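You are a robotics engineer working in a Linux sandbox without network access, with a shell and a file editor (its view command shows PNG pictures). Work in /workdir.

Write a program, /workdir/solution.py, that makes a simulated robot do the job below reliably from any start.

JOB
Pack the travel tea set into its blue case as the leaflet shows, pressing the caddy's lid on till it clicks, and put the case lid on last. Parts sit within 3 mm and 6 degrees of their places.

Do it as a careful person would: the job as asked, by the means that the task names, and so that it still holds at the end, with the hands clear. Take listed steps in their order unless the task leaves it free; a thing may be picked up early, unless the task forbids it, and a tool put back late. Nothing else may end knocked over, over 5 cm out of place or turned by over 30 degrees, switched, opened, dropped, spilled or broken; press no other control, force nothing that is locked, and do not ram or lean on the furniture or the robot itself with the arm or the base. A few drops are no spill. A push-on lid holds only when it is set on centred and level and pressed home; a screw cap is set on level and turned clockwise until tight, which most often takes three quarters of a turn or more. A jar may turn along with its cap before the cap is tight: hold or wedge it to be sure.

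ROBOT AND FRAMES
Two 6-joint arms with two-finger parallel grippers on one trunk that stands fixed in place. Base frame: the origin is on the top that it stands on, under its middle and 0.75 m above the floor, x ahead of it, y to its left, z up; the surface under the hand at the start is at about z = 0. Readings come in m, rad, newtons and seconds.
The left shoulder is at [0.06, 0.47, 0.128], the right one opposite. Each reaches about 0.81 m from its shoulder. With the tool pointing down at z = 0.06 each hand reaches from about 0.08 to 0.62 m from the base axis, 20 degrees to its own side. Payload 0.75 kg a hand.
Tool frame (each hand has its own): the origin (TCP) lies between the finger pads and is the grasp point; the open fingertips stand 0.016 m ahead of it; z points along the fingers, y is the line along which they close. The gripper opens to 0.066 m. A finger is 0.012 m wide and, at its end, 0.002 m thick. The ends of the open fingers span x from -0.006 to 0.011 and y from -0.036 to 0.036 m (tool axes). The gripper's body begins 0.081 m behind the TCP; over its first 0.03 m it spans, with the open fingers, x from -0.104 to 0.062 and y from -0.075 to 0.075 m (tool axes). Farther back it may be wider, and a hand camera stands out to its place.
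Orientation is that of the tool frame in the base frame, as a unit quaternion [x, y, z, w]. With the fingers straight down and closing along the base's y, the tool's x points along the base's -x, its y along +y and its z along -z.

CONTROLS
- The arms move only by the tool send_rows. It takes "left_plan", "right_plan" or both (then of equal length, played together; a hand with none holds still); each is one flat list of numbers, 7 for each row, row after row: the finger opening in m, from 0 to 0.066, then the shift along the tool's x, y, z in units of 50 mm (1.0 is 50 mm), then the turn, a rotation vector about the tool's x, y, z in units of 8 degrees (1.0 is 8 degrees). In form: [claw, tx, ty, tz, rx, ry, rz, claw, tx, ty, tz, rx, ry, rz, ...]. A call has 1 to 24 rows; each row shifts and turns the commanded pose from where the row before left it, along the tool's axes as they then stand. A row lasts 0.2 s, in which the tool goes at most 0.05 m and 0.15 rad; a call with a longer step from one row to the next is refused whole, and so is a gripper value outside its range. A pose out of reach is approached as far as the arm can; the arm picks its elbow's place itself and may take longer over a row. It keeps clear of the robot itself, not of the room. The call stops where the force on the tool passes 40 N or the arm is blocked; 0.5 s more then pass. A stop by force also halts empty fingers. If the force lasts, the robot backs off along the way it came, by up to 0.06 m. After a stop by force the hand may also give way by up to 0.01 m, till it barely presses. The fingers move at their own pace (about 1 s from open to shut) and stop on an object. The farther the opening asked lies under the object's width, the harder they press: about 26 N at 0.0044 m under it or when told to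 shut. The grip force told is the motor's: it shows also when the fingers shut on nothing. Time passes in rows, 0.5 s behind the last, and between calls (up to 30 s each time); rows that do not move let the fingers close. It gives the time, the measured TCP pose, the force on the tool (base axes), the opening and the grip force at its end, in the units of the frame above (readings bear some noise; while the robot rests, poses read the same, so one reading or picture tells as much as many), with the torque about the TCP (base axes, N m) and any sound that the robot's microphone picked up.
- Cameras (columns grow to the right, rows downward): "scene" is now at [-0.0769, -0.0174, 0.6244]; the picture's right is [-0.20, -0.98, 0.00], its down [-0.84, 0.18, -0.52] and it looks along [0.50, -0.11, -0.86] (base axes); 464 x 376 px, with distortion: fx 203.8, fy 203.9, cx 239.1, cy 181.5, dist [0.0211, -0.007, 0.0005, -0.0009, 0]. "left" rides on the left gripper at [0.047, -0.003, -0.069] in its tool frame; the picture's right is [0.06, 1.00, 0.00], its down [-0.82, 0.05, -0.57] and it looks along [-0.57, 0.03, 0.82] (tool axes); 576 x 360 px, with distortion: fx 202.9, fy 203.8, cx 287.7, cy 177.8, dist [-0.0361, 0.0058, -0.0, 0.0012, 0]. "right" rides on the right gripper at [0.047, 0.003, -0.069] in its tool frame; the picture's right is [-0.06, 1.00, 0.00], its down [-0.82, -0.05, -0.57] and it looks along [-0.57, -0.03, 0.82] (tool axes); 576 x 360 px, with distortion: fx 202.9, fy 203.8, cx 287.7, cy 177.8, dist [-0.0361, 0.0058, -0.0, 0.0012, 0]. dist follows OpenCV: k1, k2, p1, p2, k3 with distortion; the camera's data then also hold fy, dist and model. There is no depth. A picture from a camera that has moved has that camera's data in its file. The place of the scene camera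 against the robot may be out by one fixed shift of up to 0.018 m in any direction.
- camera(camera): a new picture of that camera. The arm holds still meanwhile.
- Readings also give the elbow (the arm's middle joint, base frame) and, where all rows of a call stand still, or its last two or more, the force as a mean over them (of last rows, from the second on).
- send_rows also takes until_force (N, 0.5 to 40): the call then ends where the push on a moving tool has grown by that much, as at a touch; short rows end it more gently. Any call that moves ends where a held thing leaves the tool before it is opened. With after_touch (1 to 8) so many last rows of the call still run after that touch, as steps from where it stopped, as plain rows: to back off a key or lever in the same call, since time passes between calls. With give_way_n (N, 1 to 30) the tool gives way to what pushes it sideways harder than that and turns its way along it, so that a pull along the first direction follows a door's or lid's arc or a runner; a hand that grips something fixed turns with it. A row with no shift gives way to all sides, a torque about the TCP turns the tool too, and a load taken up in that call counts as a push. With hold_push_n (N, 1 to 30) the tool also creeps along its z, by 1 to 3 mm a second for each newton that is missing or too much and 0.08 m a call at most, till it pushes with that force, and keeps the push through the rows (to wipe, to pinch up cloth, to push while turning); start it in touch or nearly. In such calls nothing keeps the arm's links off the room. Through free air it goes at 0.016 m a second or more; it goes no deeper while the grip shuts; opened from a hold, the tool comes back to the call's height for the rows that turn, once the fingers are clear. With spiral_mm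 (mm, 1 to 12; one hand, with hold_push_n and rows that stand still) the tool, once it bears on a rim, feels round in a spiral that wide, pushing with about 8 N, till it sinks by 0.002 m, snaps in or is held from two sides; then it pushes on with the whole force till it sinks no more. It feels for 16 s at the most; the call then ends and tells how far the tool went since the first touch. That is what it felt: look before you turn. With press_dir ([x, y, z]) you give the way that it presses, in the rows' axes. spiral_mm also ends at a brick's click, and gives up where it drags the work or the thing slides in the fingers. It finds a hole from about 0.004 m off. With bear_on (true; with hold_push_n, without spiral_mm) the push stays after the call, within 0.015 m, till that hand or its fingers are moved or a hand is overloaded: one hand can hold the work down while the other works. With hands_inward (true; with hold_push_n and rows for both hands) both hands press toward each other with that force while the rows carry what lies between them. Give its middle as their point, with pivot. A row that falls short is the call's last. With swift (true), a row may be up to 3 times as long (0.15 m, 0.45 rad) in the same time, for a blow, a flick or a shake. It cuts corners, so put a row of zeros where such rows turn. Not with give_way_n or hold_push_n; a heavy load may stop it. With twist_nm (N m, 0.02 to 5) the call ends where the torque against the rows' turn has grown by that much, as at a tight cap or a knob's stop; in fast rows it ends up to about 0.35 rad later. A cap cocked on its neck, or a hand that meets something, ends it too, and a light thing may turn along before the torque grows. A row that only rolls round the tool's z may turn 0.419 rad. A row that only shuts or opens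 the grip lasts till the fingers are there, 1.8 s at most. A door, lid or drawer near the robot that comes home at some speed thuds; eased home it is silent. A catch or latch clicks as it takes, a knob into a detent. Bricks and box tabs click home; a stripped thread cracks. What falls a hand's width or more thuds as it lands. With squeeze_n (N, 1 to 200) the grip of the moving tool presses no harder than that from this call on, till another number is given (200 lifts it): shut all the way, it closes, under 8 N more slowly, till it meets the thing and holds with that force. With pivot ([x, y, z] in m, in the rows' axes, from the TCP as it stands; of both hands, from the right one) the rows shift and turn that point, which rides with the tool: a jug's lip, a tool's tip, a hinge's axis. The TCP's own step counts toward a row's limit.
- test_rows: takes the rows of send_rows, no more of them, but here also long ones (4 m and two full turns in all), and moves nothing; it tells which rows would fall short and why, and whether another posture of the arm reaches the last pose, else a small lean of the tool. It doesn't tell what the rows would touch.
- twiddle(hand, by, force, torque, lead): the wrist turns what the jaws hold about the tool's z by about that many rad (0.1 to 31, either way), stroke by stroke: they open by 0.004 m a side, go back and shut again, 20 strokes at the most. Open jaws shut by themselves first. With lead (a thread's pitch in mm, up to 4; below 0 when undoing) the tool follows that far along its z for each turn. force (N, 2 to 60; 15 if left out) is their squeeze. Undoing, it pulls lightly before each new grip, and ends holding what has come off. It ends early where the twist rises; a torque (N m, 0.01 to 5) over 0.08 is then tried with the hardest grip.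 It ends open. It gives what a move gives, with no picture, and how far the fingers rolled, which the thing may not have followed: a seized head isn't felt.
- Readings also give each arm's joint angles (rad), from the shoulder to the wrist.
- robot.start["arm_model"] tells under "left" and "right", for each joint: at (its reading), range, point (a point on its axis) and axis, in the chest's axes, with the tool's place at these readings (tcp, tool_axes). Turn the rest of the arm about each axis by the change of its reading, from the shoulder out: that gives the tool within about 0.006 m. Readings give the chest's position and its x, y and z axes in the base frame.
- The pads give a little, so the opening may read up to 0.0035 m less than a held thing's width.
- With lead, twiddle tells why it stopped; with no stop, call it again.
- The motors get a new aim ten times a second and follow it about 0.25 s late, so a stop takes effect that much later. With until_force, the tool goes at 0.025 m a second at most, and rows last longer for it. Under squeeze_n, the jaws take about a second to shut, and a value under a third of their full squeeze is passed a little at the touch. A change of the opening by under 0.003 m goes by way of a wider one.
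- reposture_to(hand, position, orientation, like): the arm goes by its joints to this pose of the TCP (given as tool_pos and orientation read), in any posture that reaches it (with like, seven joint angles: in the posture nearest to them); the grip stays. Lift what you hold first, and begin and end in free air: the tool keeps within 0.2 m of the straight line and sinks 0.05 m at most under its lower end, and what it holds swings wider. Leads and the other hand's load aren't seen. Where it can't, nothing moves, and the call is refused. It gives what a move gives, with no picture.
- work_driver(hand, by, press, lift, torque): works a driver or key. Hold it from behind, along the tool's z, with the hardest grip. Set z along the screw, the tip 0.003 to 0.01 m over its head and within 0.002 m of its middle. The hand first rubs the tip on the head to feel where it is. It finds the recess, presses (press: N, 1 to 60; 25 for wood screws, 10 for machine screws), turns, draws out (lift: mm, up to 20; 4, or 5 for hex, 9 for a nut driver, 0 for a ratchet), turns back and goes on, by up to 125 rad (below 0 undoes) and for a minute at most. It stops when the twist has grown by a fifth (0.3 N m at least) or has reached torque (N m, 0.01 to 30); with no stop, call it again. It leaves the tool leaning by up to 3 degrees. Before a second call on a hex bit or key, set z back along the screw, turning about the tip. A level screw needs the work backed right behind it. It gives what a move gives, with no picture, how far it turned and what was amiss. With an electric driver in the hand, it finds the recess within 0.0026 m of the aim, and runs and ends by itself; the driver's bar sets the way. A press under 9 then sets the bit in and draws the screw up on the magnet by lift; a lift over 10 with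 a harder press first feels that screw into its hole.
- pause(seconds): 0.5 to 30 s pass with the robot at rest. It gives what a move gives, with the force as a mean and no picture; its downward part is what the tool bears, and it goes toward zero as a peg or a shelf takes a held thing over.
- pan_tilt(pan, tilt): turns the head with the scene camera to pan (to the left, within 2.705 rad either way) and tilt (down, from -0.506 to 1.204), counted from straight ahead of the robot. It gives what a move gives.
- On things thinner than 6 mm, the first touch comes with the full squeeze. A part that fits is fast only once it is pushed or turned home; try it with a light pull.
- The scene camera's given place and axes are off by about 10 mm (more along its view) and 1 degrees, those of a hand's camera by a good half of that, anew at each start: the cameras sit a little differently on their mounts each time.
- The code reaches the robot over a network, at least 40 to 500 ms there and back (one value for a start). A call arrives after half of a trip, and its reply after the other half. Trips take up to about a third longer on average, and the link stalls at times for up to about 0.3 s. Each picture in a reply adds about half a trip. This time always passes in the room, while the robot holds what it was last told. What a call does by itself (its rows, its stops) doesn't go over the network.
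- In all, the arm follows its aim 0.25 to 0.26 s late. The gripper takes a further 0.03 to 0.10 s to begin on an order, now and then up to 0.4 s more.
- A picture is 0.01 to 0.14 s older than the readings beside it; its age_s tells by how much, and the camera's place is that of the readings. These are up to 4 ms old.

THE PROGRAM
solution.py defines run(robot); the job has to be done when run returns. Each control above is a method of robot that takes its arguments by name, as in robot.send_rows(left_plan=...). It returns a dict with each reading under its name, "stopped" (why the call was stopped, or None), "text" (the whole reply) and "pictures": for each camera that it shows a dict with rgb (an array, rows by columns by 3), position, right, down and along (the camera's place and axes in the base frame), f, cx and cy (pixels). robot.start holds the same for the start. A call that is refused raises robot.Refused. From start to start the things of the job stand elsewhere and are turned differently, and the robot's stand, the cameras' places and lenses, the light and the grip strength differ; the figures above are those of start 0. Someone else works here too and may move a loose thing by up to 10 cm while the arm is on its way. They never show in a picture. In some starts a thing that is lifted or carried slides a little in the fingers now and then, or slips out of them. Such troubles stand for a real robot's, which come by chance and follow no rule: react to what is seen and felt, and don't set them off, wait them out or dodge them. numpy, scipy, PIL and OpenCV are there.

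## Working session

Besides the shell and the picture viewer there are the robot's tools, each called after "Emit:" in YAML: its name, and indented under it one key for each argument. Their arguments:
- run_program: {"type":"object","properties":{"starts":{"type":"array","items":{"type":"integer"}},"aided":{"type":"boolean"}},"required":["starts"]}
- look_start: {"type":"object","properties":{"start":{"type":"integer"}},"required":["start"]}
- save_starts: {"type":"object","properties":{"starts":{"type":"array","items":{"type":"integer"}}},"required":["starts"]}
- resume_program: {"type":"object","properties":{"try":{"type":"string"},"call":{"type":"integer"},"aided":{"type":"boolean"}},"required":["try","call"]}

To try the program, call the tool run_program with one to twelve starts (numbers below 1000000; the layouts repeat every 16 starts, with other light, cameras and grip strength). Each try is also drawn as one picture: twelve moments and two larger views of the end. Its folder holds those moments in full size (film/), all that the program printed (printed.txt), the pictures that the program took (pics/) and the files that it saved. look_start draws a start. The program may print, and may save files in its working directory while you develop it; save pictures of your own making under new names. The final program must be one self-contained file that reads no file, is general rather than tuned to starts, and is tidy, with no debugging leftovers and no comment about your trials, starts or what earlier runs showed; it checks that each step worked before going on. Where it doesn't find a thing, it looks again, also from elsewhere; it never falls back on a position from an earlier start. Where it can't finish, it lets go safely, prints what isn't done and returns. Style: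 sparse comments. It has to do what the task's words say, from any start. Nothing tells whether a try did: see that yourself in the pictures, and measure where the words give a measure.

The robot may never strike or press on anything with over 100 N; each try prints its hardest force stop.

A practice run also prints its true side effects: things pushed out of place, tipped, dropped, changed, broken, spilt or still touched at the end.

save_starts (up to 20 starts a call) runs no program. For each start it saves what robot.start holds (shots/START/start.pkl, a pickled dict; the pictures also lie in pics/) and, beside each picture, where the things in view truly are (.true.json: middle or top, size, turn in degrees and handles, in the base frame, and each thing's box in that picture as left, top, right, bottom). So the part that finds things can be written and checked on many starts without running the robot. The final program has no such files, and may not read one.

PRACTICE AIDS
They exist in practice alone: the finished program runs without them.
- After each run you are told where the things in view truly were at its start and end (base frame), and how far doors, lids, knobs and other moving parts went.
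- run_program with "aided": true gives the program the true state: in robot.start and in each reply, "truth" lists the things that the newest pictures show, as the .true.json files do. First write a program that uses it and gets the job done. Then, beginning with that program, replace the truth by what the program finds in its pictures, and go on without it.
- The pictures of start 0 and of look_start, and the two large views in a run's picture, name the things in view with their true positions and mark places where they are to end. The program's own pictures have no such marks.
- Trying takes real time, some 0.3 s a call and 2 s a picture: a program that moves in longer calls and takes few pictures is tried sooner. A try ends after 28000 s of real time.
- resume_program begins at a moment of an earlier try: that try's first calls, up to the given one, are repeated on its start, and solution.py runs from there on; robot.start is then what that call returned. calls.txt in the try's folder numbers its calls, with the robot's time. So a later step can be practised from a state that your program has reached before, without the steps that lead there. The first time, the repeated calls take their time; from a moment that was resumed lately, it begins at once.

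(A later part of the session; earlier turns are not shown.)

```bash
cd /workdir && cat src/10_geom.py src/30_shapes.py
```

```text
"""Packs the travel tea set: teapot, strainer, teapot lid, four cups, caddy, caddy lid, case lid.

Each arm is calibrated against the case with its own camera. Parts are located by fitting their
known shapes to picture edges, measured again in the fingers, and checked once they are set down.
"""
import heapq
import re
from collections import namedtuple
from functools import cache, cached_property
from itertools import permutations, product

import cv2
import numpy as np
from scipy.ndimage import maximum_filter1d
from scipy.optimize import least_squares
from scipy.spatial.transform import Rotation

MM = 0.001
DEG = np.pi / 180
UP = np.array([0.0, 0.0, 1.0])
DOWN = np.diag([-1.0, 1.0, -1.0])
norm = np.linalg.norm


class Trouble(Exception):
    """A step did not work; it may be tried again."""


def rot(vector):
    return cv2.Rodrigues(np.asarray(vector, float))[0]


def rotvec(matrix):
    return Rotation.from_matrix(matrix).as_rotvec()


def rot_y(a):
    c, s = np.cos(a), np.sin(a)
    return np.array([[c, 0, s], [0, 1, 0], [-s, 0, c]])


def rot_z(a):
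    c, s = np.cos(a), np.sin(a)
    return np.array([[c, -s, 0], [s, c, 0], [0, 0, 1]])


def wrap(a, period=2 * np.pi):
    return (a + period / 2) % period - period / 2


def unit(v):
    return v / np.maximum(norm(v, axis=-1, keepdims=True), 1e-12)


def lean(axis):
    """Rotation vector that takes the vertical to this axis."""
    return unit(np.array([-axis[1], axis[0], 0.0])) * np.arccos(np.clip(axis[2], -1, 1))


class Pose:
    def __init__(self, p=(0, 0, 0), R=np.eye(3)):
        self.p, self.R = np.array(p, float), np.array(R, float)

    def __matmul__(self, other):
        return Pose(self.p + self.R @ other.p, self.R @ other.R)

    def __call__(self, points):
        return np.asarray(points) @ self.R.T + self.p

    def inv(self):
        return Pose(-self.R.T @ self.p, self.R.T)

    def shifted(self, by):
        return Pose(self.p + by, self.R)

    def raised(self, dz):
        return self.shifted(dz * UP)

    def nudged(self, x):
        return Pose(self.p + x[:3], rot(x[3:6]) @ self.R)

    def minus(self, other):
        return np.r_[self.p - other.p, rotvec(self.R @ other.R.T)]

    @property
    def axis(self):
        return self.R[:, 2]

    @property
    def tilt(self):
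        return np.arccos(np.clip(self.R[2, 2], -1, 1))

    @property
    def yaw(self):
        level = rot(-lean(self.axis)) @ self.R
        return np.arctan2(level[1, 0], level[0, 0])


def upright(x, y, z, yaw=0.0):
    return Pose((x, y, z), rot_z(yaw))


def tool_pose(p, yaw, pitch=0.0, roll=0.0):
    """Fingers down, the camera looking toward yaw; pitch swings the fingers that way."""
    return Pose(p, rot_z(yaw) @ rot([roll, 0, 0]) @ rot_y(-pitch) @ DOWN)


class View:
    """One picture of a hand camera, with the joint readings that it was taken at."""

    def __init__(self, picture, arm, q):
        self.rgb = np.asarray(picture["rgb"])
        self.f = np.array([picture["f"], picture.get("fy", picture["f"])])
        self.centre = np.array([picture["cx"], picture["cy"]])
        self.dist = np.array(picture.get("dist", np.zeros(5)), float)
        self.size = np.array(self.rgb.shape[1::-1])
        self.arm, self.q = arm, q
        self.place()
        self.hidden = arm.finger_mask(self)
        self.light = cv2.GaussianBlur(((self.rgb.astype(np.float32) + 10) / 100) ** 2.2, (0, 0), 0.6)
        self.grain = 0.03 + 2.5 * np.median(steepness(self.light[:, :-1], self.light[:, 1:])[1][~self.hidden[:, 1:]])

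    def place(self):
        self.tool = self.arm.true_tool(self.q)
        self.pose = self.tool @ self.arm.true_mount()

    def tints(self):
        """Red and blue against green, in logarithms."""
        level = np.log(cv2.GaussianBlur(self.rgb.astype(np.float32), (0, 0), 0.7) + 6)
        return level[..., ::2] - level[..., 1:2]

    @cached_property
    def colours(self):
        """For each of the set's colours, how well each pixel matches it (0 to 255)."""
        red, blue = np.moveaxis(self.tints() - self.arm.beige.astype(np.float32), -1, 0)
        green, glare = -red - blue / 2, ramp(self.rgb.min(2).astype(np.float32), 200, 240)
        maps = {"mint": ramp(green, 0.04, 0.13) * ramp(blue, -0.02, 0.06) * ramp(blue, 0.36, 0.27),
                "tea": ramp(green, 0.08, 0.16) * ramp(np.abs(blue + 0.02), 0.15, 0.08),
                "red": ramp(red + np.minimum(blue, 0) / 3, 0.12, 0.25),
                "gold": np.maximum(ramp(blue, -0.3, -0.5) * ramp(red, 0.5, 0.35), 0.7 * glare),
                "steel": ramp(np.abs(blue - 0.22), 0.18, 0.1) * ramp(np.abs(green + 0.03), 0.13, 0.06),
                "blue": ramp(blue, 0.33, 0.42),
                "dark": ramp(blue, 0.2, 0.3),
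                "tan": ramp(red, 0.03, 0.09) * ramp(np.abs(blue + 0.07), 0.16, 0.08),
                "paper": ramp(np.hypot(red + 0.07, blue - 0.22), 0.14, 0.07) * ramp(self.light[..., 1], 0.6, 1.0),
                "beige": ramp(np.hypot(red, blue), 0.16, 0.08)}
        maps.update({"not " + colour: 1 - maps[colour] for colour in ("mint", "blue", "paper", "beige")})
        return {colour: (255 * match).astype(np.uint8) for colour, match in maps.items()}

    def colour_at(self, points, colour):
        return sample(self.colours[colour], self.project(points)) / 255

    @cached_property
    def edge_map(self):
        """Edge clarity times (cos, sin) of twice the normal's angle."""
        scale = 4 * (2 * self.light.mean(2, keepdims=True)) ** 0.75
        gx, gy = cv2.Sobel(self.light, -1, 1, 0) / scale, cv2.Sobel(self.light, -1, 0, 1) / scale
        xx, yy, xy = (gx * gx).sum(2), (gy * gy).sum(2), (gx * gy).sum(2)
        return cv2.GaussianBlur(np.dstack([xx - yy, 2 * xy]) / (xx + yy + np.float32(4 * self.grain) ** 2)[..., None], (0, 0), 0.8)

    def project(self, points):
        v = (points - self.pose.p) @ self.pose.R
        z = np.maximum(v[..., 2], 1e-3)
        x, y = v[..., 0] / z, v[..., 1] / z
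        r2 = np.minimum(x * x + y * y, 4.0)
        k1, k2, p1, p2, k3 = self.dist
        scale = 1 + r2 * (k1 + r2 * (k2 + r2 * k3))
        u = x * scale + 2 * p1 * x * y + p2 * (r2 + 2 * x * x)
        w = y * scale + p1 * (r2 + 2 * y * y) + 2 * p2 * x * y
        return np.stack([u, w], -1) * self.f + self.centre

    def shows(self, uv):
        inside = np.all((uv > 2) & (uv < self.size - 3), axis=-1)
        x, y = np.moveaxis(np.clip(uv, 0, self.size - 1).astype(int), -1, 0)
        return inside & ~self.hidden[y, x]


def ramp(x, zero, one):
    return np.clip((x - zero) / (one - zero), 0, 1)


def steepness(a, b):
    """The step in light between two samples, plain and weighed against their brightness."""
    step = norm(a - b, axis=-1)
    return step, step / (a + b).mean(-1) ** 0.75


def sample(image, uv):
    flat = np.clip(uv, -1e4, 1e4).astype(np.float32).reshape(-1, uv.shape[-2], 2)
    out = np.concatenate([cv2.remap(image, flat[i:i + 30000], None, cv2.INTER_LINEAR, borderMode=cv2.BORDER_REPLICATE)
                          for i in range(0, len(flat), 30000)])
    return out.reshape(uv.shape[:-1] + image.shape[2:])


# ---------------------------------------------------------------- shapes

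ANGLES = np.arange(40) * 2 * np.pi / 40
RING = np.stack([np.cos(ANGLES), np.sin(ANGLES), 0 * ANGLES], -1)
AROUND = np.cross(UP, RING)


def circle(r, z, x=0.0, y=0.0):
    return np.c_[RING * r + [x, y, z], AROUND]


def segment(a, b, spacing=4 * MM):
    a, b = np.asarray(a, float), np.asarray(b, float)
    count = int(norm(b - a) / spacing + 0.77) or 1
    return np.c_[a + (np.arange(count)[:, None] + 0.5) / count * (b - a), np.tile(unit(b - a), (count, 1))]


def rectangle(half, z, spacing=8 * MM):
    ends = [(sx * half[0], sy * half[1], z) for sx, sy in ((1, 1), (-1, 1), (-1, -1), (1, -1), (1, 1))]
    return np.vstack([segment(a, b, spacing) for a, b in zip(ends, ends[1:])])


def corners(half, bottom, top, spacing):
    return np.vstack([segment((x, y, bottom), (x, y, top), spacing) for x in (-half[0], half[0]) for y in (-half[1], half[1])])


def rod_edges(a, b, radius, eye):
    side = radius * unit(np.cross(b - a, eye - a))
    return np.vstack([segment(a + s, b + s, 3 * MM) for s in (side, -side)])


def rod_distance(points, a, b, radius):
    along = np.clip((points - a) @ (b - a) / norm(b - a) ** 2, 0, 1)
    return norm(points - a - along[..., None] * (b - a), axis=-1) - radius


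def box_distance(points, half, bottom, top):
    d = np.abs(points - [0, 0, (top + bottom) / 2]) - [half[0], half[1], (top - bottom) / 2]
    return norm(np.maximum(d, 0), axis=-1) + np.minimum(d.max(-1), 0)


class Round:
    """A turned part; its origin is the middle of its base. Measures are (radius, height) in mm."""

    def __init__(self, name, section, rings, paint):
        self.name = name
        self.section = np.array(section, float) * MM
        self.radius, self.height = self.section.max(0)
        self.middle = UP * self.height / 2
        self.bound = np.hypot(self.radius, self.height / 2)
        self.rings = np.vstack([circle(r * MM, z * MM) for r, z in rings])
        self.top, self.foot = self.rings[:len(RING), :3], self.radius * RING[::5]
        self.paint = [(colour, np.vstack([circle(r * MM, z * MM)[::3, :3] for r, z in at])) for colour, at in paint]
        self.hull = np.vstack([circle(r, z)[::2, :3] for r, z in self.section if r > 0])
        r, z = np.meshgrid(np.arange(0, 70, 0.25), np.arange(-40, 110, 0.25), indexing="ij")
        body = np.zeros(r.shape, np.uint8)
        cv2.fillPoly(body, [np.round((np.array(section)[:, ::-1] + [40, 0]) * 4).astype(np.int32)], 1)
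        self.table = (cv2.distanceTransform(1 - body, cv2.DIST_L2, 5) - cv2.distanceTransform(body, cv2.DIST_L2, 5)) * MM / 4

    def edges(self, eye):
        out = [self.rings]
        for (r0, z0), (r1, z1) in zip(self.section, self.section[1:]):
            if z1 - z0 > 4 * MM:
                cosine = (r0 + (r1 - r0) / (z1 - z0) * (eye[2] - z0)) / max(np.hypot(*eye[:2]), 1e-6)
                for sign in (-1, 1) if abs(cosine) < 0.95 else ():
                    way = rot_z(np.arctan2(eye[1], eye[0]) + sign * np.arccos(cosine))[:, 0]
                    out.append(segment(r0 * way + z0 * UP, r1 * way + z1 * UP))
        return np.vstack(out)

    def distance(self, points):
        i = np.hypot(points[..., 0], points[..., 1]) * 4000
        j = points[..., 2] * 4000 + 160
        ic, jc = np.minimum(i, 279), np.clip(j, 0, 599)
        return self.table[(ic + 0.5).astype(int), (jc + 0.5).astype(int)] + np.hypot(i - ic, j - jc) / 4000


class Teapot(Round):
    """The spout points along x."""
    SPOUT = np.array([28.0, 0, 34]) * MM, np.array([38.5, 0, 54]) * MM, 3.5 * MM

    def __init__(self, *args):
        super().__init__(*args)
        self.bound += 12 * MM
        self.body, self.hull = self.hull, np.vstack([self.hull, self.SPOUT[1] + 3.5 * MM * RING[::5]])

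    def spout_edges(self, eye):
        root, tip, radius = self.SPOUT
        mouth = circle(radius, 0)[::3].reshape(-1, 2, 3) @ rot(lean(unit(tip - root))).T + [tip, 0 * tip]
        return np.vstack([rod_edges(root, tip, radius, eye), mouth.reshape(-1, 6)])

    def edges(self, eye):
        return np.vstack([super().edges(eye), self.spout_edges(eye)])

    def distance(self, points):
        return np.minimum(super().distance(points), rod_distance(points, *self.SPOUT))


class Case:
    """The origin is the middle of the insert's top; y runs along the case."""
    name = "case"
    POCKETS = np.array([[31.2, 66.3, 29.7], [35.1, -70.1, 23.7], [36.1, -4.9, 22.2],
                        [-37.1, 66.3, 22.2], [-37.1, -2.9, 22.2], [-37.1, -70.1, 22.2]]) * MM
    INSERT, BASE = np.array([69.4, 103.6]) * MM, np.array([74, 108]) * MM
    FLOOR, LEDGE, BOTTOM = -19.6 * MM, -10.2 * MM, -28 * MM
    middle, bound = np.zeros(3), 0.135

    def __init__(self):
        rims = [circle(r, z, x, y) for x, y, r in self.POCKETS for z in (0, self.FLOOR)]
        self.lines = np.vstack(rims + [rectangle(self.INSERT, 0), rectangle(self.INSERT, self.LEDGE), rectangle(self.BASE, self.BOTTOM),
                                       corners(self.BASE, self.BOTTOM + 2 * MM, self.LEDGE - 2 * MM, 1.5 * MM)])
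        self.hull = np.vstack([rectangle(self.BASE, self.BOTTOM), rectangle(self.INSERT, 0)])[:, :3]
        grid = np.array([(x, y, 0) for x in np.linspace(-0.063, 0.063, 9) for y in np.linspace(-0.097, 0.097, 13)])
        self.paint = [("dark", np.vstack([circle(r / 2, self.FLOOR, x, y)[::4, :3] for x, y, r in self.POCKETS])),
                      ("beige", grid[self.distance(grid - [0, 0, 5 * MM]) < -4 * MM])]

    def edges(self, eye):
        return self.lines

    def distance(self, points):
        d = np.minimum(box_distance(points, self.INSERT, self.BOTTOM, 0), box_distance(points, self.BASE, self.BOTTOM, self.LEDGE))
        for x, y, r in self.POCKETS:
            d = np.maximum(d, np.minimum(r - np.hypot(points[..., 0] - x, points[..., 1] - y), points[..., 2] - self.FLOOR))
        return d


class CaseLid:
    """The origin is the middle of its open underside; the handle runs along y."""
    name = "case lid"
    HALF, TOP, BAR_HEIGHT, BAR_HALF, BAR_RADIUS = Case.BASE, 86.8 * MM, 112.6 * MM, 38 * MM, 6 * MM
    middle, bound, height = UP * 0.055, 0.145, 0.119

    def __init__(self):
        self.lines = np.vstack([rectangle(self.HALF, 0, 0.012), rectangle(self.HALF, self.TOP), corners(self.HALF, 0, self.TOP, 3 * MM)])
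        self.bar = np.array([0, -self.BAR_HALF, self.BAR_HEIGHT]), np.array([0, self.BAR_HALF, self.BAR_HEIGHT]), self.BAR_RADIUS
        self.hull, self.foot = self.lines[:, :3], rectangle(self.HALF, 0, 0.07)[:, :3]
        self.paint = [("blue", np.vstack([rectangle(self.HALF * s, z, 0.03)[:, :3] for s, z in ((0.85, self.TOP), (0.55, self.TOP), (1, 0.045))])),
                      ("not blue", rectangle(self.HALF + 0.015, 0, 0.03)[:, :3]),
                      ("tan", segment(*self.bar[:2])[:, :3] + self.BAR_RADIUS * UP)]

    def edges(self, eye):
        return np.vstack([self.lines, rod_edges(*self.bar, eye)])

    def distance(self, points):
        return np.minimum(box_distance(points, self.HALF, 0, self.TOP), rod_distance(points, *self.bar))


class Slab:
    """A flat board; the origin is the middle of its face."""
    middle = np.zeros(3)

    def __init__(self, name, half, thickness, colour):
        self.name, self.half, self.thickness = name, np.array(half), thickness
        self.bound = norm(half)
        self.lines = rectangle(self.half, 0, 0.012)
        self.hull = self.lines[:, :3]
        self.paint = [(colour, rectangle(self.half - 0.008, 0, 0.04)[:, :3]),
                      ("not " + colour, rectangle(self.half + 0.012, 0, 0.04)[:, :3])]

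    def edges(self, eye):
        return self.lines

    def distance(self, points):
        return box_distance(points, self.half, -self.thickness, 0)


class Post:
    """A part of the robot's own body."""

    def __init__(self, a, b, radius):
        self.rod = np.array(a, float), np.array(b, float), radius
        self.middle, self.bound = (self.rod[0] + b) / 2, norm(self.rod[0] - b) / 2 + radius

    def distance(self, points):
        return rod_distance(points, *self.rod)


class Group:
    """The case with what is packed in it; the members' poses are in the case's frame."""
    name, middle, bound, hull = "case", np.zeros(3), 0.15, Case().hull

    def __init__(self, members):
        self.members = members
        self.paint = [(colour, m.pose(spots)) for m in members for colour, spots in m.shape.paint]

    def edges(self, eye):
        parts = [(m.pose, m.shape.edges(m.pose.inv()(eye))) for m in self.members]
        return np.vstack([np.c_[pose(e[:, :3]), e[:, 3:] @ pose.R.T] for pose, e in parts])

    def distance(self, points):
        return np.min([m.distance(points) for m in self.members], 0)


CUP = Round("cup", [(0, 0), (18.5, 0), (20.6, 4), (22.7, 40), (19.7, 40), (16.5, 4), (0, 4)],
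            [(22.7, 40), (19.7, 40), (20.6, 4)],
            [("mint", [(21, 40), (22, 33)]), ("not mint", [(17.4, 15)]), ("mint", [(10, 0)])])
TEAPOT = Teapot("teapot", [(0, 0), (26, 0), (28.4, 4), (28.5, 40), (26, 56), (23, 56), (22.5, 3.6), (0, 3.6)],
                [(26, 56), (23, 56), (28.3, 3.8)],
                [("mint", [(24.5, 56), (27.2, 48)]), ("not mint", [(22.6, 25)]), ("mint", [(14, 0)])])
STRAINER = Round("strainer", [(0, 0), (20.5, 0), (21, 36), (25.5, 36), (25.5, 47), (23.5, 47), (23.5, 37), (20, 37), (19.5, 2), (0, 2)],
                 [(25.5, 47), (23.5, 47), (25.5, 36), (20.5, 1.5)], [("steel", [(24.5, 47), (21.5, 37), (20, 25), (10, 2)])])
TEAPOT_LID = Round("teapot lid", [(0, 0), (21.5, 0), (21.5, 7), (26, 7), (26, 9.5), (7, 12.5), (7.9, 24.7), (5.8, 27), (0, 27)],
                   [(26.5, 9.5), (8.1, 24.7), (6, 27)], [("mint", [(22, 10.2), (14, 11.4), (3, 27)])])
CADDY = Round("caddy", [(0, 0), (22.5, 0), (22.5, 52), (20.5, 52), (20.5, 62), (0, 62)],
              [(19.4, 62), (20.5, 52), (22.5, 52), (22.5, 0.5)], [("red", [(22.5, 8), (22.5, 25), (22.5, 47)]), ("tea", [(8, 62), (15, 62)])])
CADDY_LID = Round("caddy lid", [(0, 0), (23, 0), (23, 14), (22, 15), (0, 15)],
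                  [(22.6, 14.6), (23, 0)], [("gold", [(8, 15), (17, 15), (23, 8)])])
CASE, CASE_LID = Case(), CaseLid()
BOARD = Slab("board", (0.145, 0.32), 0.009, "beige")
LEAFLET = Slab("leaflet", (0.153, 0.21), 0.02, "paper")


class Thing:
    """A shape at a pose. Doubt is how far its turn about its own axis may be off."""

    def __init__(self, shape, pose, score=0.0, doubt=0.0):
        self.shape, self.pose, self.score, self.doubt = shape, pose, score, doubt
        self.support, self.covariance = 0.0, None

    def at(self, pose):
        return Thing(self.shape, pose, self.score, self.doubt)

    @property
    def middle(self):
        return self.pose(self.shape.middle)

    @property
    def hull(self):
        return self.pose(self.shape.hull)

    def distance(self, points):
        return self.shape.distance((points - self.pose.p) @ self.pose.R)


def pieces(things):
    """The things, with groups taken apart."""
    return [piece for t in things
            for piece in ([m.at(t.pose @ m.pose) for m in t.shape.members] if isinstance(t.shape, Group) else [t])]
```

```bash
cd /workdir && cat src/40_vision.py src/45_search.py src/50_calib.py
```

```text
# ---------------------------------------------------------------- vision

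BOARD_TOP = 0.009
SURE, PLAIN = 0.25, 0.4
RESTING = (0.01, 0.01, 0.004, 0.2, 0.2, 0.2)
SIGHT_STEPS = np.r_[np.arange(1.5, 30, 1.5), np.arange(30, 200, 2.5)] * MM


def in_sight(points, view, things):
    """Which points the picture shows, with the fingers and these things in the way."""
    seen = view.shows(view.project(points))
    rays = unit(view.pose.p - points)
    for thing in pieces(things):
        offset = thing.middle - points
        along = (offset * rays).sum(1)
        bound = thing.shape.bound
        near = np.flatnonzero(seen & (along > -bound) & ((offset ** 2).sum(1) - along ** 2 < bound ** 2))
        if len(near):
            steps = np.maximum(along[near] - bound, 0)[:, None] + SIGHT_STEPS[SIGHT_STEPS < 2 * bound]
            seen[near] = thing.distance(points[near, None] + steps[..., None] * rays[near, None]).min(1) > -0.7 * MM
    return seen


def outline(thing, view, others, lines=None):
    """The thing's visible edge points, their pixels and the edges' normals in the picture."""
    edges = (lines or thing.shape.edges)(thing.pose.inv()(view.pose.p))
    points, tangents = thing.pose(edges[:, :3]), edges[:, 3:] @ thing.pose.R.T
    seen = in_sight(points, view, [thing, *others])
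    points, tangents = points[seen], tangents[seen]
    uv = view.project(points)
    along = unit(view.project(points + 1e-4 * tangents) - uv)
    return points, uv, np.stack([-along[:, 1], along[:, 0]], -1)


def doubled(n):
    return np.stack([n[..., 0] ** 2 - n[..., 1] ** 2, 2 * n[..., 0] * n[..., 1]], -1)


def edge_offsets(view, uv, normals, reach):
    """How far along each normal the nearest clear edge lies, and how clear it is (0 to 1)."""
    s = np.arange(-reach - 1.5, reach + 1.6, 0.5)
    profile = sample(view.light, uv[:, None] + normals[:, None] * s[:, None])
    (slope, contrast), s = steepness(profile[:, 2:], profile[:, :-2]), s[1:-1]
    clarity = contrast ** 2 / (contrast ** 2 + view.grain ** 2)
    peaks = (slope[:, 1:-1] >= slope[:, 2:]) & (slope[:, 1:-1] >= slope[:, :-2])
    merit = peaks * (clarity * contrast ** 0.3 * np.exp(-(s / reach) ** 2))[:, 1:-1]
    i, k = np.arange(len(uv)), merit.argmax(1) + 1
    a, b, c = slope[i, k - 1], slope[i, k], slope[i, k + 1]
    offsets = s[k] + np.clip(0.25 * (a - c) / np.minimum(a - 2 * b + c, -1e-9), -0.25, 0.25)
    facing = (sample(view.edge_map, uv + normals * offsets[:, None]) * doubled(normals)).sum(1)
    return offsets, clarity[i, k] * peaks[i, k - 1] * ramp(facing / (0.01 + clarity[i, k]), 0.0, 0.4)


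def fit(thing, views, others=(), spread=(0.02, 0.02, 0.02, 0.4, 0.4, 0.4), reaches=(6, 4, 3, 2, 1.5, 1.5), play=0.6):
    """Draws the shape onto the edges in the views. Each view may be off by about play pixels."""
    start, middle = thing.pose, thing.middle
    prior = np.diag(np.r_[1 / np.array(spread, float) ** 2, np.full(2 * len(views), 1 / play ** 2)])
    x = np.zeros(len(prior))
    for reach in reaches:
        J, offsets, weights = [], [], []
        for k, view in enumerate(views):
            points, uv, normals = outline(thing, view, others)
            if len(points):
                gain = np.stack([((view.project(points + 1e-5 * e) - uv) * normals).sum(1) / 1e-5 for e in np.eye(3)], -1)
                offset, clarity = edge_offsets(view, uv + x[6 + 2 * k:8 + 2 * k], normals, reach)
                rows = np.zeros((len(points), len(x)))
                rows[:, :3], rows[:, 3:6], rows[:, 6 + 2 * k:8 + 2 * k] = gain, np.cross(points - thing.middle, gain), normals
                J.append(rows), offsets.append(offset), weights.append(clarity)
        if not J:
            return Thing(thing.shape, start)
        J, offsets, weights = np.vstack(J), np.concatenate(offsets), np.concatenate(weights)
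        step = np.zeros(len(x))
        for _ in range(4):
            misfit = offsets - J @ step
            robust = weights / (1 + (misfit / (0.25 * reach + 0.1)) ** 2) / (0.5 + 0.25 * reach) ** 2
            information = J.T * robust @ J
            step = np.linalg.solve(information + prior, J.T * robust @ offsets - prior @ x)
        x += step
        R = rot(x[3:6]) @ start.R
        thing = thing.at(Pose(middle + x[:3] - R @ thing.shape.middle, R))
    thing.support = weights @ np.exp(-((offsets - J @ step) / 0.6) ** 2)
    thing.score = thing.support / (len(weights) + 10)
    thing.covariance = np.linalg.inv(information + prior)[:6, :6]
    return thing


TURNS = np.arange(0, 360, 2) * DEG


def grid(radius, step):
    g = np.arange(-int(radius / step), int(radius / step) + 1) * step
    offsets = np.stack(np.meshgrid(g, g, [0.0]), -1).reshape(-1, 3)
    return offsets[norm(offsets, axis=1) <= radius + 1e-9]


def colour_match(thing, views, others, offsets=np.zeros((1, 3))):
    total, count = np.zeros(len(offsets)), 0.0
    for view in views:
        for colour, spots in thing.shape.paint:
            points = thing.pose(spots)
            points = points[in_sight(points, view, [thing, *others])]
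            if len(points):
                total += view.colour_at(points + offsets[:, None], colour).sum(1) / len(spots)
                count += len(points) / len(spots)
    return total / (count + 0.05)


def edge_match(thing, views, others, offsets=np.zeros((1, 3)), lines=None):
    total, count = np.zeros(len(offsets)), 10
    for view in views:
        points, _, n = outline(thing, view, others, lines)
        if len(points):
            total += (sample(view.edge_map, view.project(points + offsets[:, None])) * doubled(n)).sum((1, 2))
            count += len(points)
    return total / count


def best_views(thing, views, others, count=4):
    """The views that show most of the thing from nearest."""
    points = thing.hull[::7]
    shares = [in_sight(points, view, others).mean() for view in views]
    ranked = sorted(zip(shares, views), key=lambda sv: -sv[0] ** 2 / norm(sv[1].pose.p - thing.middle))
    return [view for share, view in ranked[:count] if share > 0.25]


def resting(shape, spot, R, level=0.0, over=1):
    """The pose with this turn that has the part's middle (or, with over=2, its top) over the spot, and its lowest point that high."""
    pose = Pose(-over * R @ shape.middle, R)
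    return pose.shifted(spot + (level - pose(shape.hull)[:, 2].min()) * UP)


def standing_poses(shape, spot):
    """Upright on the table or the board, or leaning on the board's edge."""
    if shape is CASE_LID:
        return [resting(shape, spot, rot_z(a), 6 * MM) for a in np.arange(0, 180, 6) * DEG]
    return ([resting(shape, spot, np.eye(3), level) for level in (0, BOARD_TOP)]
            + [resting(shape, spot, rot(19 * DEG * way), over=2) for way in RING[::5]])


def fallen_poses(shape, middle):
    tilts = ((40, 4), (65, 4)) if shape in (TEAPOT_LID, CADDY_LID) else ((40, 4), (65, 4), (87, 1), (125, 4), (180, 40))
    turns = [rot(tilt * DEG * way) for tilt, every in tilts for way in RING[::every]]
    return [Pose(middle - R @ shape.middle, R) for R in turns]


def peaks(places, merit, apart, count):
    merit, spots = merit.copy(), []
    while len(spots) < count and merit.any():
        spots.append(places[merit.argmax()])
        merit[(norm(places - spots[-1], axis=1) < apart) & (places[:, 2] == spots[-1][2])] = 0
    return spots


def standing_spots(shape, views, others, places, count):
    """The places where the shape's colours, and for round parts their rims, gather in the views."""
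    for other in pieces(others):
        if isinstance(other.shape, Round):
            places = places[norm(places + shape.middle + 5 * MM * UP - other.middle, axis=1) > 0.024]
    colour, weight, weights = np.zeros(len(places)), np.full(len(places), 0.5), []
    for view in views:
        seen = in_sight(places + shape.height * UP, view, others) / (0.1 + norm(places - view.pose.p, axis=1)) ** 2 / 6
        paint = shape.paint if shape is CADDY else shape.paint[:1]
        values = [view.colour_at(places[:, None] + spots[::2] + 5 * MM * UP, name).mean(1) for name, spots in paint]
        colour, weight = colour + seen * np.max(values, 0), weight + seen
        weights.append(seen)
    merit = colour / weight
    keep = np.flatnonzero(merit > 0.2)
    places, merit = places[keep], merit[keep]
    if shape is not CASE_LID and len(keep):
        rim, rims = shape.top[::2] + 5 * MM * UP, np.zeros(len(keep))
        for view, seen in zip(views, weights):
            uv = view.project(places[:, None] + rim)
            along = unit(np.roll(uv, 1, 1) - np.roll(uv, -1, 1))
            rims -= seen[keep] * (sample(cv2.GaussianBlur(view.edge_map, (0, 0), 1.2), uv) * doubled(along)).sum(2).mean(1)
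        merit *= 0.03 + np.maximum(rims / weight[keep], 0)
    return peaks(places, merit, 0.85 * shape.bound, count)


def fallen_spots(shape, views, others, places, count):
    """The points about which the views show a patch of the shape's colour that no known part accounts for."""
    size = min(shape.radius, shape.height / 2)
    middles, disc = places + (size + 6 * MM) * UP, np.vstack([0.5 * RING[::10], RING[::4]]) * size
    colour, weight = np.zeros(len(places)), np.full(len(places), 0.5)
    for view in views:
        seen = np.flatnonzero(in_sight(middles + size * UP / 2, view, others))
        if len(seen):
            points = middles[seen, None] + disc @ view.pose.R.T
            known = silhouettes(view, [thing.hull for thing in pieces(others) if isinstance(thing.shape, Round)])
            free = (1 - sample(known, view.project(points))) / (0.1 + norm(points - view.pose.p, axis=-1)) ** 2 / 6
            colour[seen] += (free * view.colour_at(points, shape.paint[0][0])).mean(1)
            weight[seen] += free.mean(1)
    merit = colour / weight
    return peaks(middles, merit * (merit > 0.25), 1.2 * size, count)


def judge(thing, views, others):
    """Sets the thing's score from its edges, its colours and how it rests."""
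    low = thing.hull[:, 2].min()
    afloat = max(min([low - BOARD_TOP] + [o.distance(thing.hull).min() for o in others if o.shape is not LEAFLET]), -low, 0)
    thing.score *= np.sqrt(ramp(colour_match(thing, views, others)[0], 0.1, 0.75)) * ramp(afloat, 9 * MM, 3 * MM)
    return thing


def promising(shape, poses, views, others, offsets):
    """For each pose its merit, and the shape shifted to where it matches best."""
    ranked = []
    for pose in poses:
        thing = Thing(shape, pose)
        merit = edge_match(thing, views, others, offsets) + (3 if shape is CASE_LID else 0.4) * colour_match(thing, views, others, offsets)
        ranked.append((merit.max(), thing.at(pose.shifted(offsets[merit.argmax()]))))
    return ranked


def leaders(ranked, count):
    return [thing for _, thing in sorted(ranked, key=lambda entry: -entry[0])[:count]]


def best_fit(guesses, views, others, reaches):
    return max((judge(fit(guess, views, others, RESTING, reaches), views, others) for guess in guesses), key=lambda thing: thing.score)


def identify(shape, spot, views, others):
    """The best fit of the shape standing about this spot."""
    poses = standing_poses(shape, spot)
    views = best_views(Thing(shape, poses[0]), views, others)
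    ranked = promising(shape, poses, views, others, grid(0.05, 6 * MM) if shape is CASE_LID else grid(0.016, 2.5 * MM))
    reaches = (12, 9, 6, 4, 3, 2, 1.5) if shape is CASE_LID else (4, 3, 2, 2, 1.5, 1.5)
    return best_fit({*leaders(ranked[:2], 1), *leaders(ranked, 2)}, views, others, reaches)


def identify_fallen(shape, middle, views, others):
    """Parts mostly stand, so a fallen one has to fit better to be believed."""
    poses = fallen_poses(shape, middle)
    views = best_views(Thing(shape, poses[0]), views, others)
    offsets = np.vstack([grid(0.016, 2.5 * MM) + dz * UP for dz in (-6 * MM, 0, 6 * MM)])
    guesses = [fit(guess, views, others, reaches=(5, 4, 3)) for guess in leaders(promising(shape, poses, views, others, offsets), 8)]
    thing = best_fit(guesses, views, others, (3, 2, 1.5, 1.5))
    thing.score *= 0.85
    return thing


def identify_leaning(lid, views, others):
    """A dropped case lid may lean on something; an upright fit still gets its handle right."""
    views, handle = best_views(lid, views, others), CASE_LID.BAR_HEIGHT * UP
    poses = [Pose(lid.pose(handle), rot(tilt) @ rot_z(lid.pose.yaw)) @ Pose(-handle) for tilt in grid(45 * DEG, 6 * DEG)]
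    guesses = [fit(guess, views, others, reaches=(16, 12, 9)) for guess in leaders(promising(CASE_LID, poses, views, others, grid(0.02, 0.01)), 8)]
    return best_fit(guesses, views, others, (6, 4, 3, 2, 1.5))


def lying(thing):
    return thing.pose.tilt > 40 * DEG


def stood_up(thing):
    """The upright pose with the same top, which is the best seen part."""
    top = thing.shape.height * UP
    return upright(*(thing.pose(top) - top), thing.pose.yaw)


def spun(thing, angle):
    return thing.at(thing.pose @ upright(0, 0, 0, angle))


def silhouettes(view, clouds):
    mask = np.zeros(view.rgb.shape[:2], np.uint8)
    for points in clouds:
        if view.pose.inv()(points)[:, 2].min() > 0.01:
            cv2.fillConvexPoly(mask, cv2.convexHull(np.clip(view.project(points), -3000, 3000).round().astype(np.int32)), 1)
    return cv2.dilate(mask, np.ones((3, 3), np.uint8))


def spout_merit(pot, views, others):
    """For each turn, how well the spout's edges and its colour beside the body show."""
    root, tip, radius = Teapot.SPOUT
    probes = np.vstack([tip + t * (root - tip) + 0.7 * radius * RING[::10] for t in (0, 0.15, 0.3)])
    points = np.array([spun(pot, a).pose(probes) for a in TURNS])
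    mint = [pot.pose(TEAPOT.body)] + [o.hull for o in pieces(others) if o.shape in (CUP, TEAPOT_LID)]
    total, weight = np.zeros(len(TURNS)), np.full(len(TURNS), 4.0)
    for view in views:
        uv = view.project(points)
        w = in_sight(points.reshape(-1, 3), view, others).reshape(uv.shape[:2]) * (1 - sample(silhouettes(view, mint), uv))
        w = w * 0.2 / norm(view.pose.p - pot.middle)
        total, weight = total + (w * view.colour_at(points, "mint")).sum(1), weight + w.sum(1)
    return total / weight + [edge_match(spun(pot, a), views, others, lines=TEAPOT.spout_edges)[0] for a in TURNS]


def label_merit(caddy, views, others):
    """For each turn, how well a pale label on that side of the red caddy fits."""
    ways = np.stack([np.cos(TURNS), np.sin(TURNS), 0 * TURNS], -1)
    evidence, weight = np.zeros(len(TURNS)), np.full(len(TURNS), 0.3)
    for view, height in product(views, (30 * MM, 35 * MM, 40 * MM)):
        points = caddy.pose(ways * CADDY.radius + height * UP)
        rays = view.pose.p - points
        facing = (unit(rays) * (ways @ caddy.pose.R.T)).sum(1)
        w = in_sight(points, view, others) * ramp(facing, 0.08, 0.4) * 0.2 / norm(rays, axis=1)
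        evidence, weight = evidence + w * (1 - 2 * view.colour_at(points, "red")), weight + w
    return np.where(np.abs(wrap(TURNS[:, None] - TURNS)) < 63 * DEG, 1, -1) @ (evidence / weight) / 25


def oriented(thing, views, others):
    """Turns the teapot's x axis to its spout and the caddy's to its label."""
    if thing.shape not in (TEAPOT, CADDY):
        return thing
    views = best_views(thing, views, others, 6)
    merit = (spout_merit if thing.shape is TEAPOT else label_merit)(thing, views, others)
    DBG.merit = merit #dbg
    good = TURNS[merit > merit.max() - 0.15]
    best = TURNS[merit.argmax()] if thing.shape is TEAPOT else np.angle(np.exp(1j * good).sum())
    thing = spun(thing, best)
    thing.doubt = np.abs(wrap(good - best)).max()
    return fit(thing, views, others, RESTING, (2, 1.5, 1.5)) if thing.shape is TEAPOT and views else thing


def winners(candidates, wanted, others):
    """The best fit wins each place."""
    wanted, found = list(wanted), []
    for thing in sorted(candidates, key=lambda t: -t.score):
        free = all(other.distance(thing.hull).min() > -7 * MM and (other.shape is CASE or norm(other.middle - thing.middle) > 0.024)
                   for other in pieces([*found, *others]))
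        if thing.shape in wanted and thing.score > SURE and free:
            wanted.remove(thing.shape)
            found.append(thing)
    return found


def without(shapes, things):
    shapes = list(shapes)
    for thing in things:
        shapes.remove(thing.shape)
    return shapes


def search(wanted, views, others, places):
    """Finds as many of the wanted shapes as it can. What isn't plainly seen standing may have fallen over."""
    candidates = []
    for shape in dict.fromkeys(wanted):
        rivals = sum(other.paint[0][0] == shape.paint[0][0] for other in wanted)
        spots = standing_spots(shape, views, others, places, 2 * rivals + 3)
        candidates += [identify(shape, spot, views, others) for spot in spots]
    plain = [thing for thing in winners(candidates, wanted, others) if thing.score > PLAIN]
    for shape in dict.fromkeys(without(wanted, plain)):
        known = others + plain
        if shape is CASE_LID:
            candidates += [identify_leaning(lid, views, known) for lid in leaders([(t.support, t) for t in candidates if t.shape is shape], 2)]
        else:
            candidates += [identify_fallen(shape, spot, views, known) for spot in fallen_spots(shape, views, known, places, 4)]
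    DBG.cands = candidates #dbg
    return winners(candidates, wanted, others)


def find_flat(guess, views, others, turn=12):
    """Slides and turns the board, the leaflet or the case over the table till it matches."""
    views, offsets, ranked = best_views(guess, views, others, 8), grid(0.13, 6 * MM), []
    for yaw in np.arange(-turn, turn + 1, 4) * DEG:
        thing = guess.at(Pose(guess.pose.p, rot_z(yaw) @ guess.pose.R))
        merit = colour_match(thing, views, others, offsets)
        ranked.append((merit.max(), thing.at(thing.pose.shifted(offsets[merit.argmax()]))))
    return fit(leaders(ranked, 1)[0], views, others, (0.01, 0.01, 1e-4, 1e-4, 1e-4, 0.05), (7, 5, 4, 3, 2, 1.5))


# ---------------------------------------------------------------- calibration

CASE_TOP = 0.037


def spot_case(view, centre, radius, yaws):
    """Coarse search for the six dark pockets."""
    light = cv2.GaussianBlur(np.log(view.rgb[..., :2].mean(2).astype(np.float32) + 8), (0, 0), 1.5)
    probes = np.array([np.vstack([circle(0.3 * r, -0.01, x, y)[::10, :3], circle(r + 6 * MM, 0, x, y)[::5, :3]])
                       for x, y, r in Case.POCKETS])
    offsets, best = grid(radius, 6 * MM), (-np.inf, None)
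    for yaw in yaws:
        pose = upright(centre[0], centre[1], CASE_TOP, yaw)
        uv = view.project(pose(probes) + offsets[:, None, None])
        seen, values = view.shows(uv), sample(light, uv)
        contrast = np.clip(np.sort(values[..., 4:], -1)[..., 2] - values[..., :4].mean(-1), -0.7, 0.9)
        scores = np.where(seen[..., :4].all(-1) & (seen[..., 4:].sum(-1) > 5), contrast, 0.2).sum(1)
        if scores.max() > best[0]:
            best = scores.max(), pose.shifted(offsets[scores.argmax()])
    return best[1]


def fit_case(view, guess):
    case = fit(Thing(CASE, guess), [view], spread=(0.02, 0.02, 0.02, 0.07, 0.07, 0.1), reaches=(10, 8, 6, 4, 3, 2, 1.5, 1.5), play=0.01)
    return case if case.score > 0.42 and case.support > 90 else None


def calibrate(sightings):
    """Fits the arms' hidden errors, and the case's place, to (view, case as seen in it) pairs."""
    arms = list({view.arm: None for view, _ in sightings})
    measured = []
    for view, case in sightings:
        lever = np.eye(6)
        lever[:3, 3:] = np.cross(np.eye(3), case.pose.p - view.pose.p).T
        noise = case.covariance + lever * np.repeat([0.35 * MM, 0.0016], 3) ** 2 @ lever.T
        measured.append((view, case.pose, np.linalg.inv(np.linalg.cholesky(noise))))

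    def residuals(x):
        case = upright(x[0], x[1], CASE_TOP, x[2])
        fitted = dict(zip(arms, x[3:].reshape(-1, 18) * CALIBRATION_SPREAD))
        out = [x[3:]]
        for view, seen, whiten in measured:
            c = fitted[view.arm]
            camera = view.arm.true_tool(view.q, c) @ view.arm.true_mount(c)
            out.append(whiten @ (view.pose @ camera.inv() @ case).minus(seen))
        return np.concatenate(out)

    first = sightings[0][1].pose
    x = np.r_[first.p[:2], first.yaw, np.concatenate([arm.calibration / CALIBRATION_SPREAD for arm in arms])]
    x = least_squares(residuals, x, x_scale="jac", max_nfev=10).x
    x = least_squares(residuals, x, x_scale="jac", loss="cauchy", f_scale=3, max_nfev=20).x
    DBG.res = residuals(x)[len(x) - 3:].reshape(-1, 6) #dbg
    for arm, c in zip(arms, x[3:].reshape(-1, 18)):
        arm.calibration = c * CALIBRATION_SPREAD
        tops = [(view, case.pose(CASE.paint[1][1])) for view, case in sightings if view.arm is arm]
        arm.beige = np.median(np.vstack([sample(view.tints(), view.project(top))[in_sight(top, view, [])] for view, top in tops]), 0)
    return upright(x[0], x[1], CASE_TOP, x[2])


def first_sight_of_case(views):
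    for view in views:
        coarse = spot_case(view, view.pose.p, 0.25, np.arange(-40, 41, 8) * DEG)
        case = fit_case(view, spot_case(view, coarse.p, 0.02, coarse.yaw + np.arange(-6, 7, 3) * DEG))
        if case:
            return case.pose
    return None


def calibrate_on(views, guess):
    """Calibrates on these pictures, first from rough sightings, then from close ones. Gives the case's pose."""
    for rough in (True, False):
        near = [spot_case(view, guess.p, 0.05, guess.yaw + np.arange(-8, 9, 4) * DEG) if rough else guess for view in views]
        sightings = [(view, case) for view, case in zip(views, map(fit_case, views, near)) if case]
        if not sightings:
            raise Trouble("the case is not to be seen")
        guess = calibrate(sightings)
        for view in views:
            view.place()
    DBG.say('calibrated', len(sightings), np.abs(DBG.res).max()) #dbg
    return guess
```

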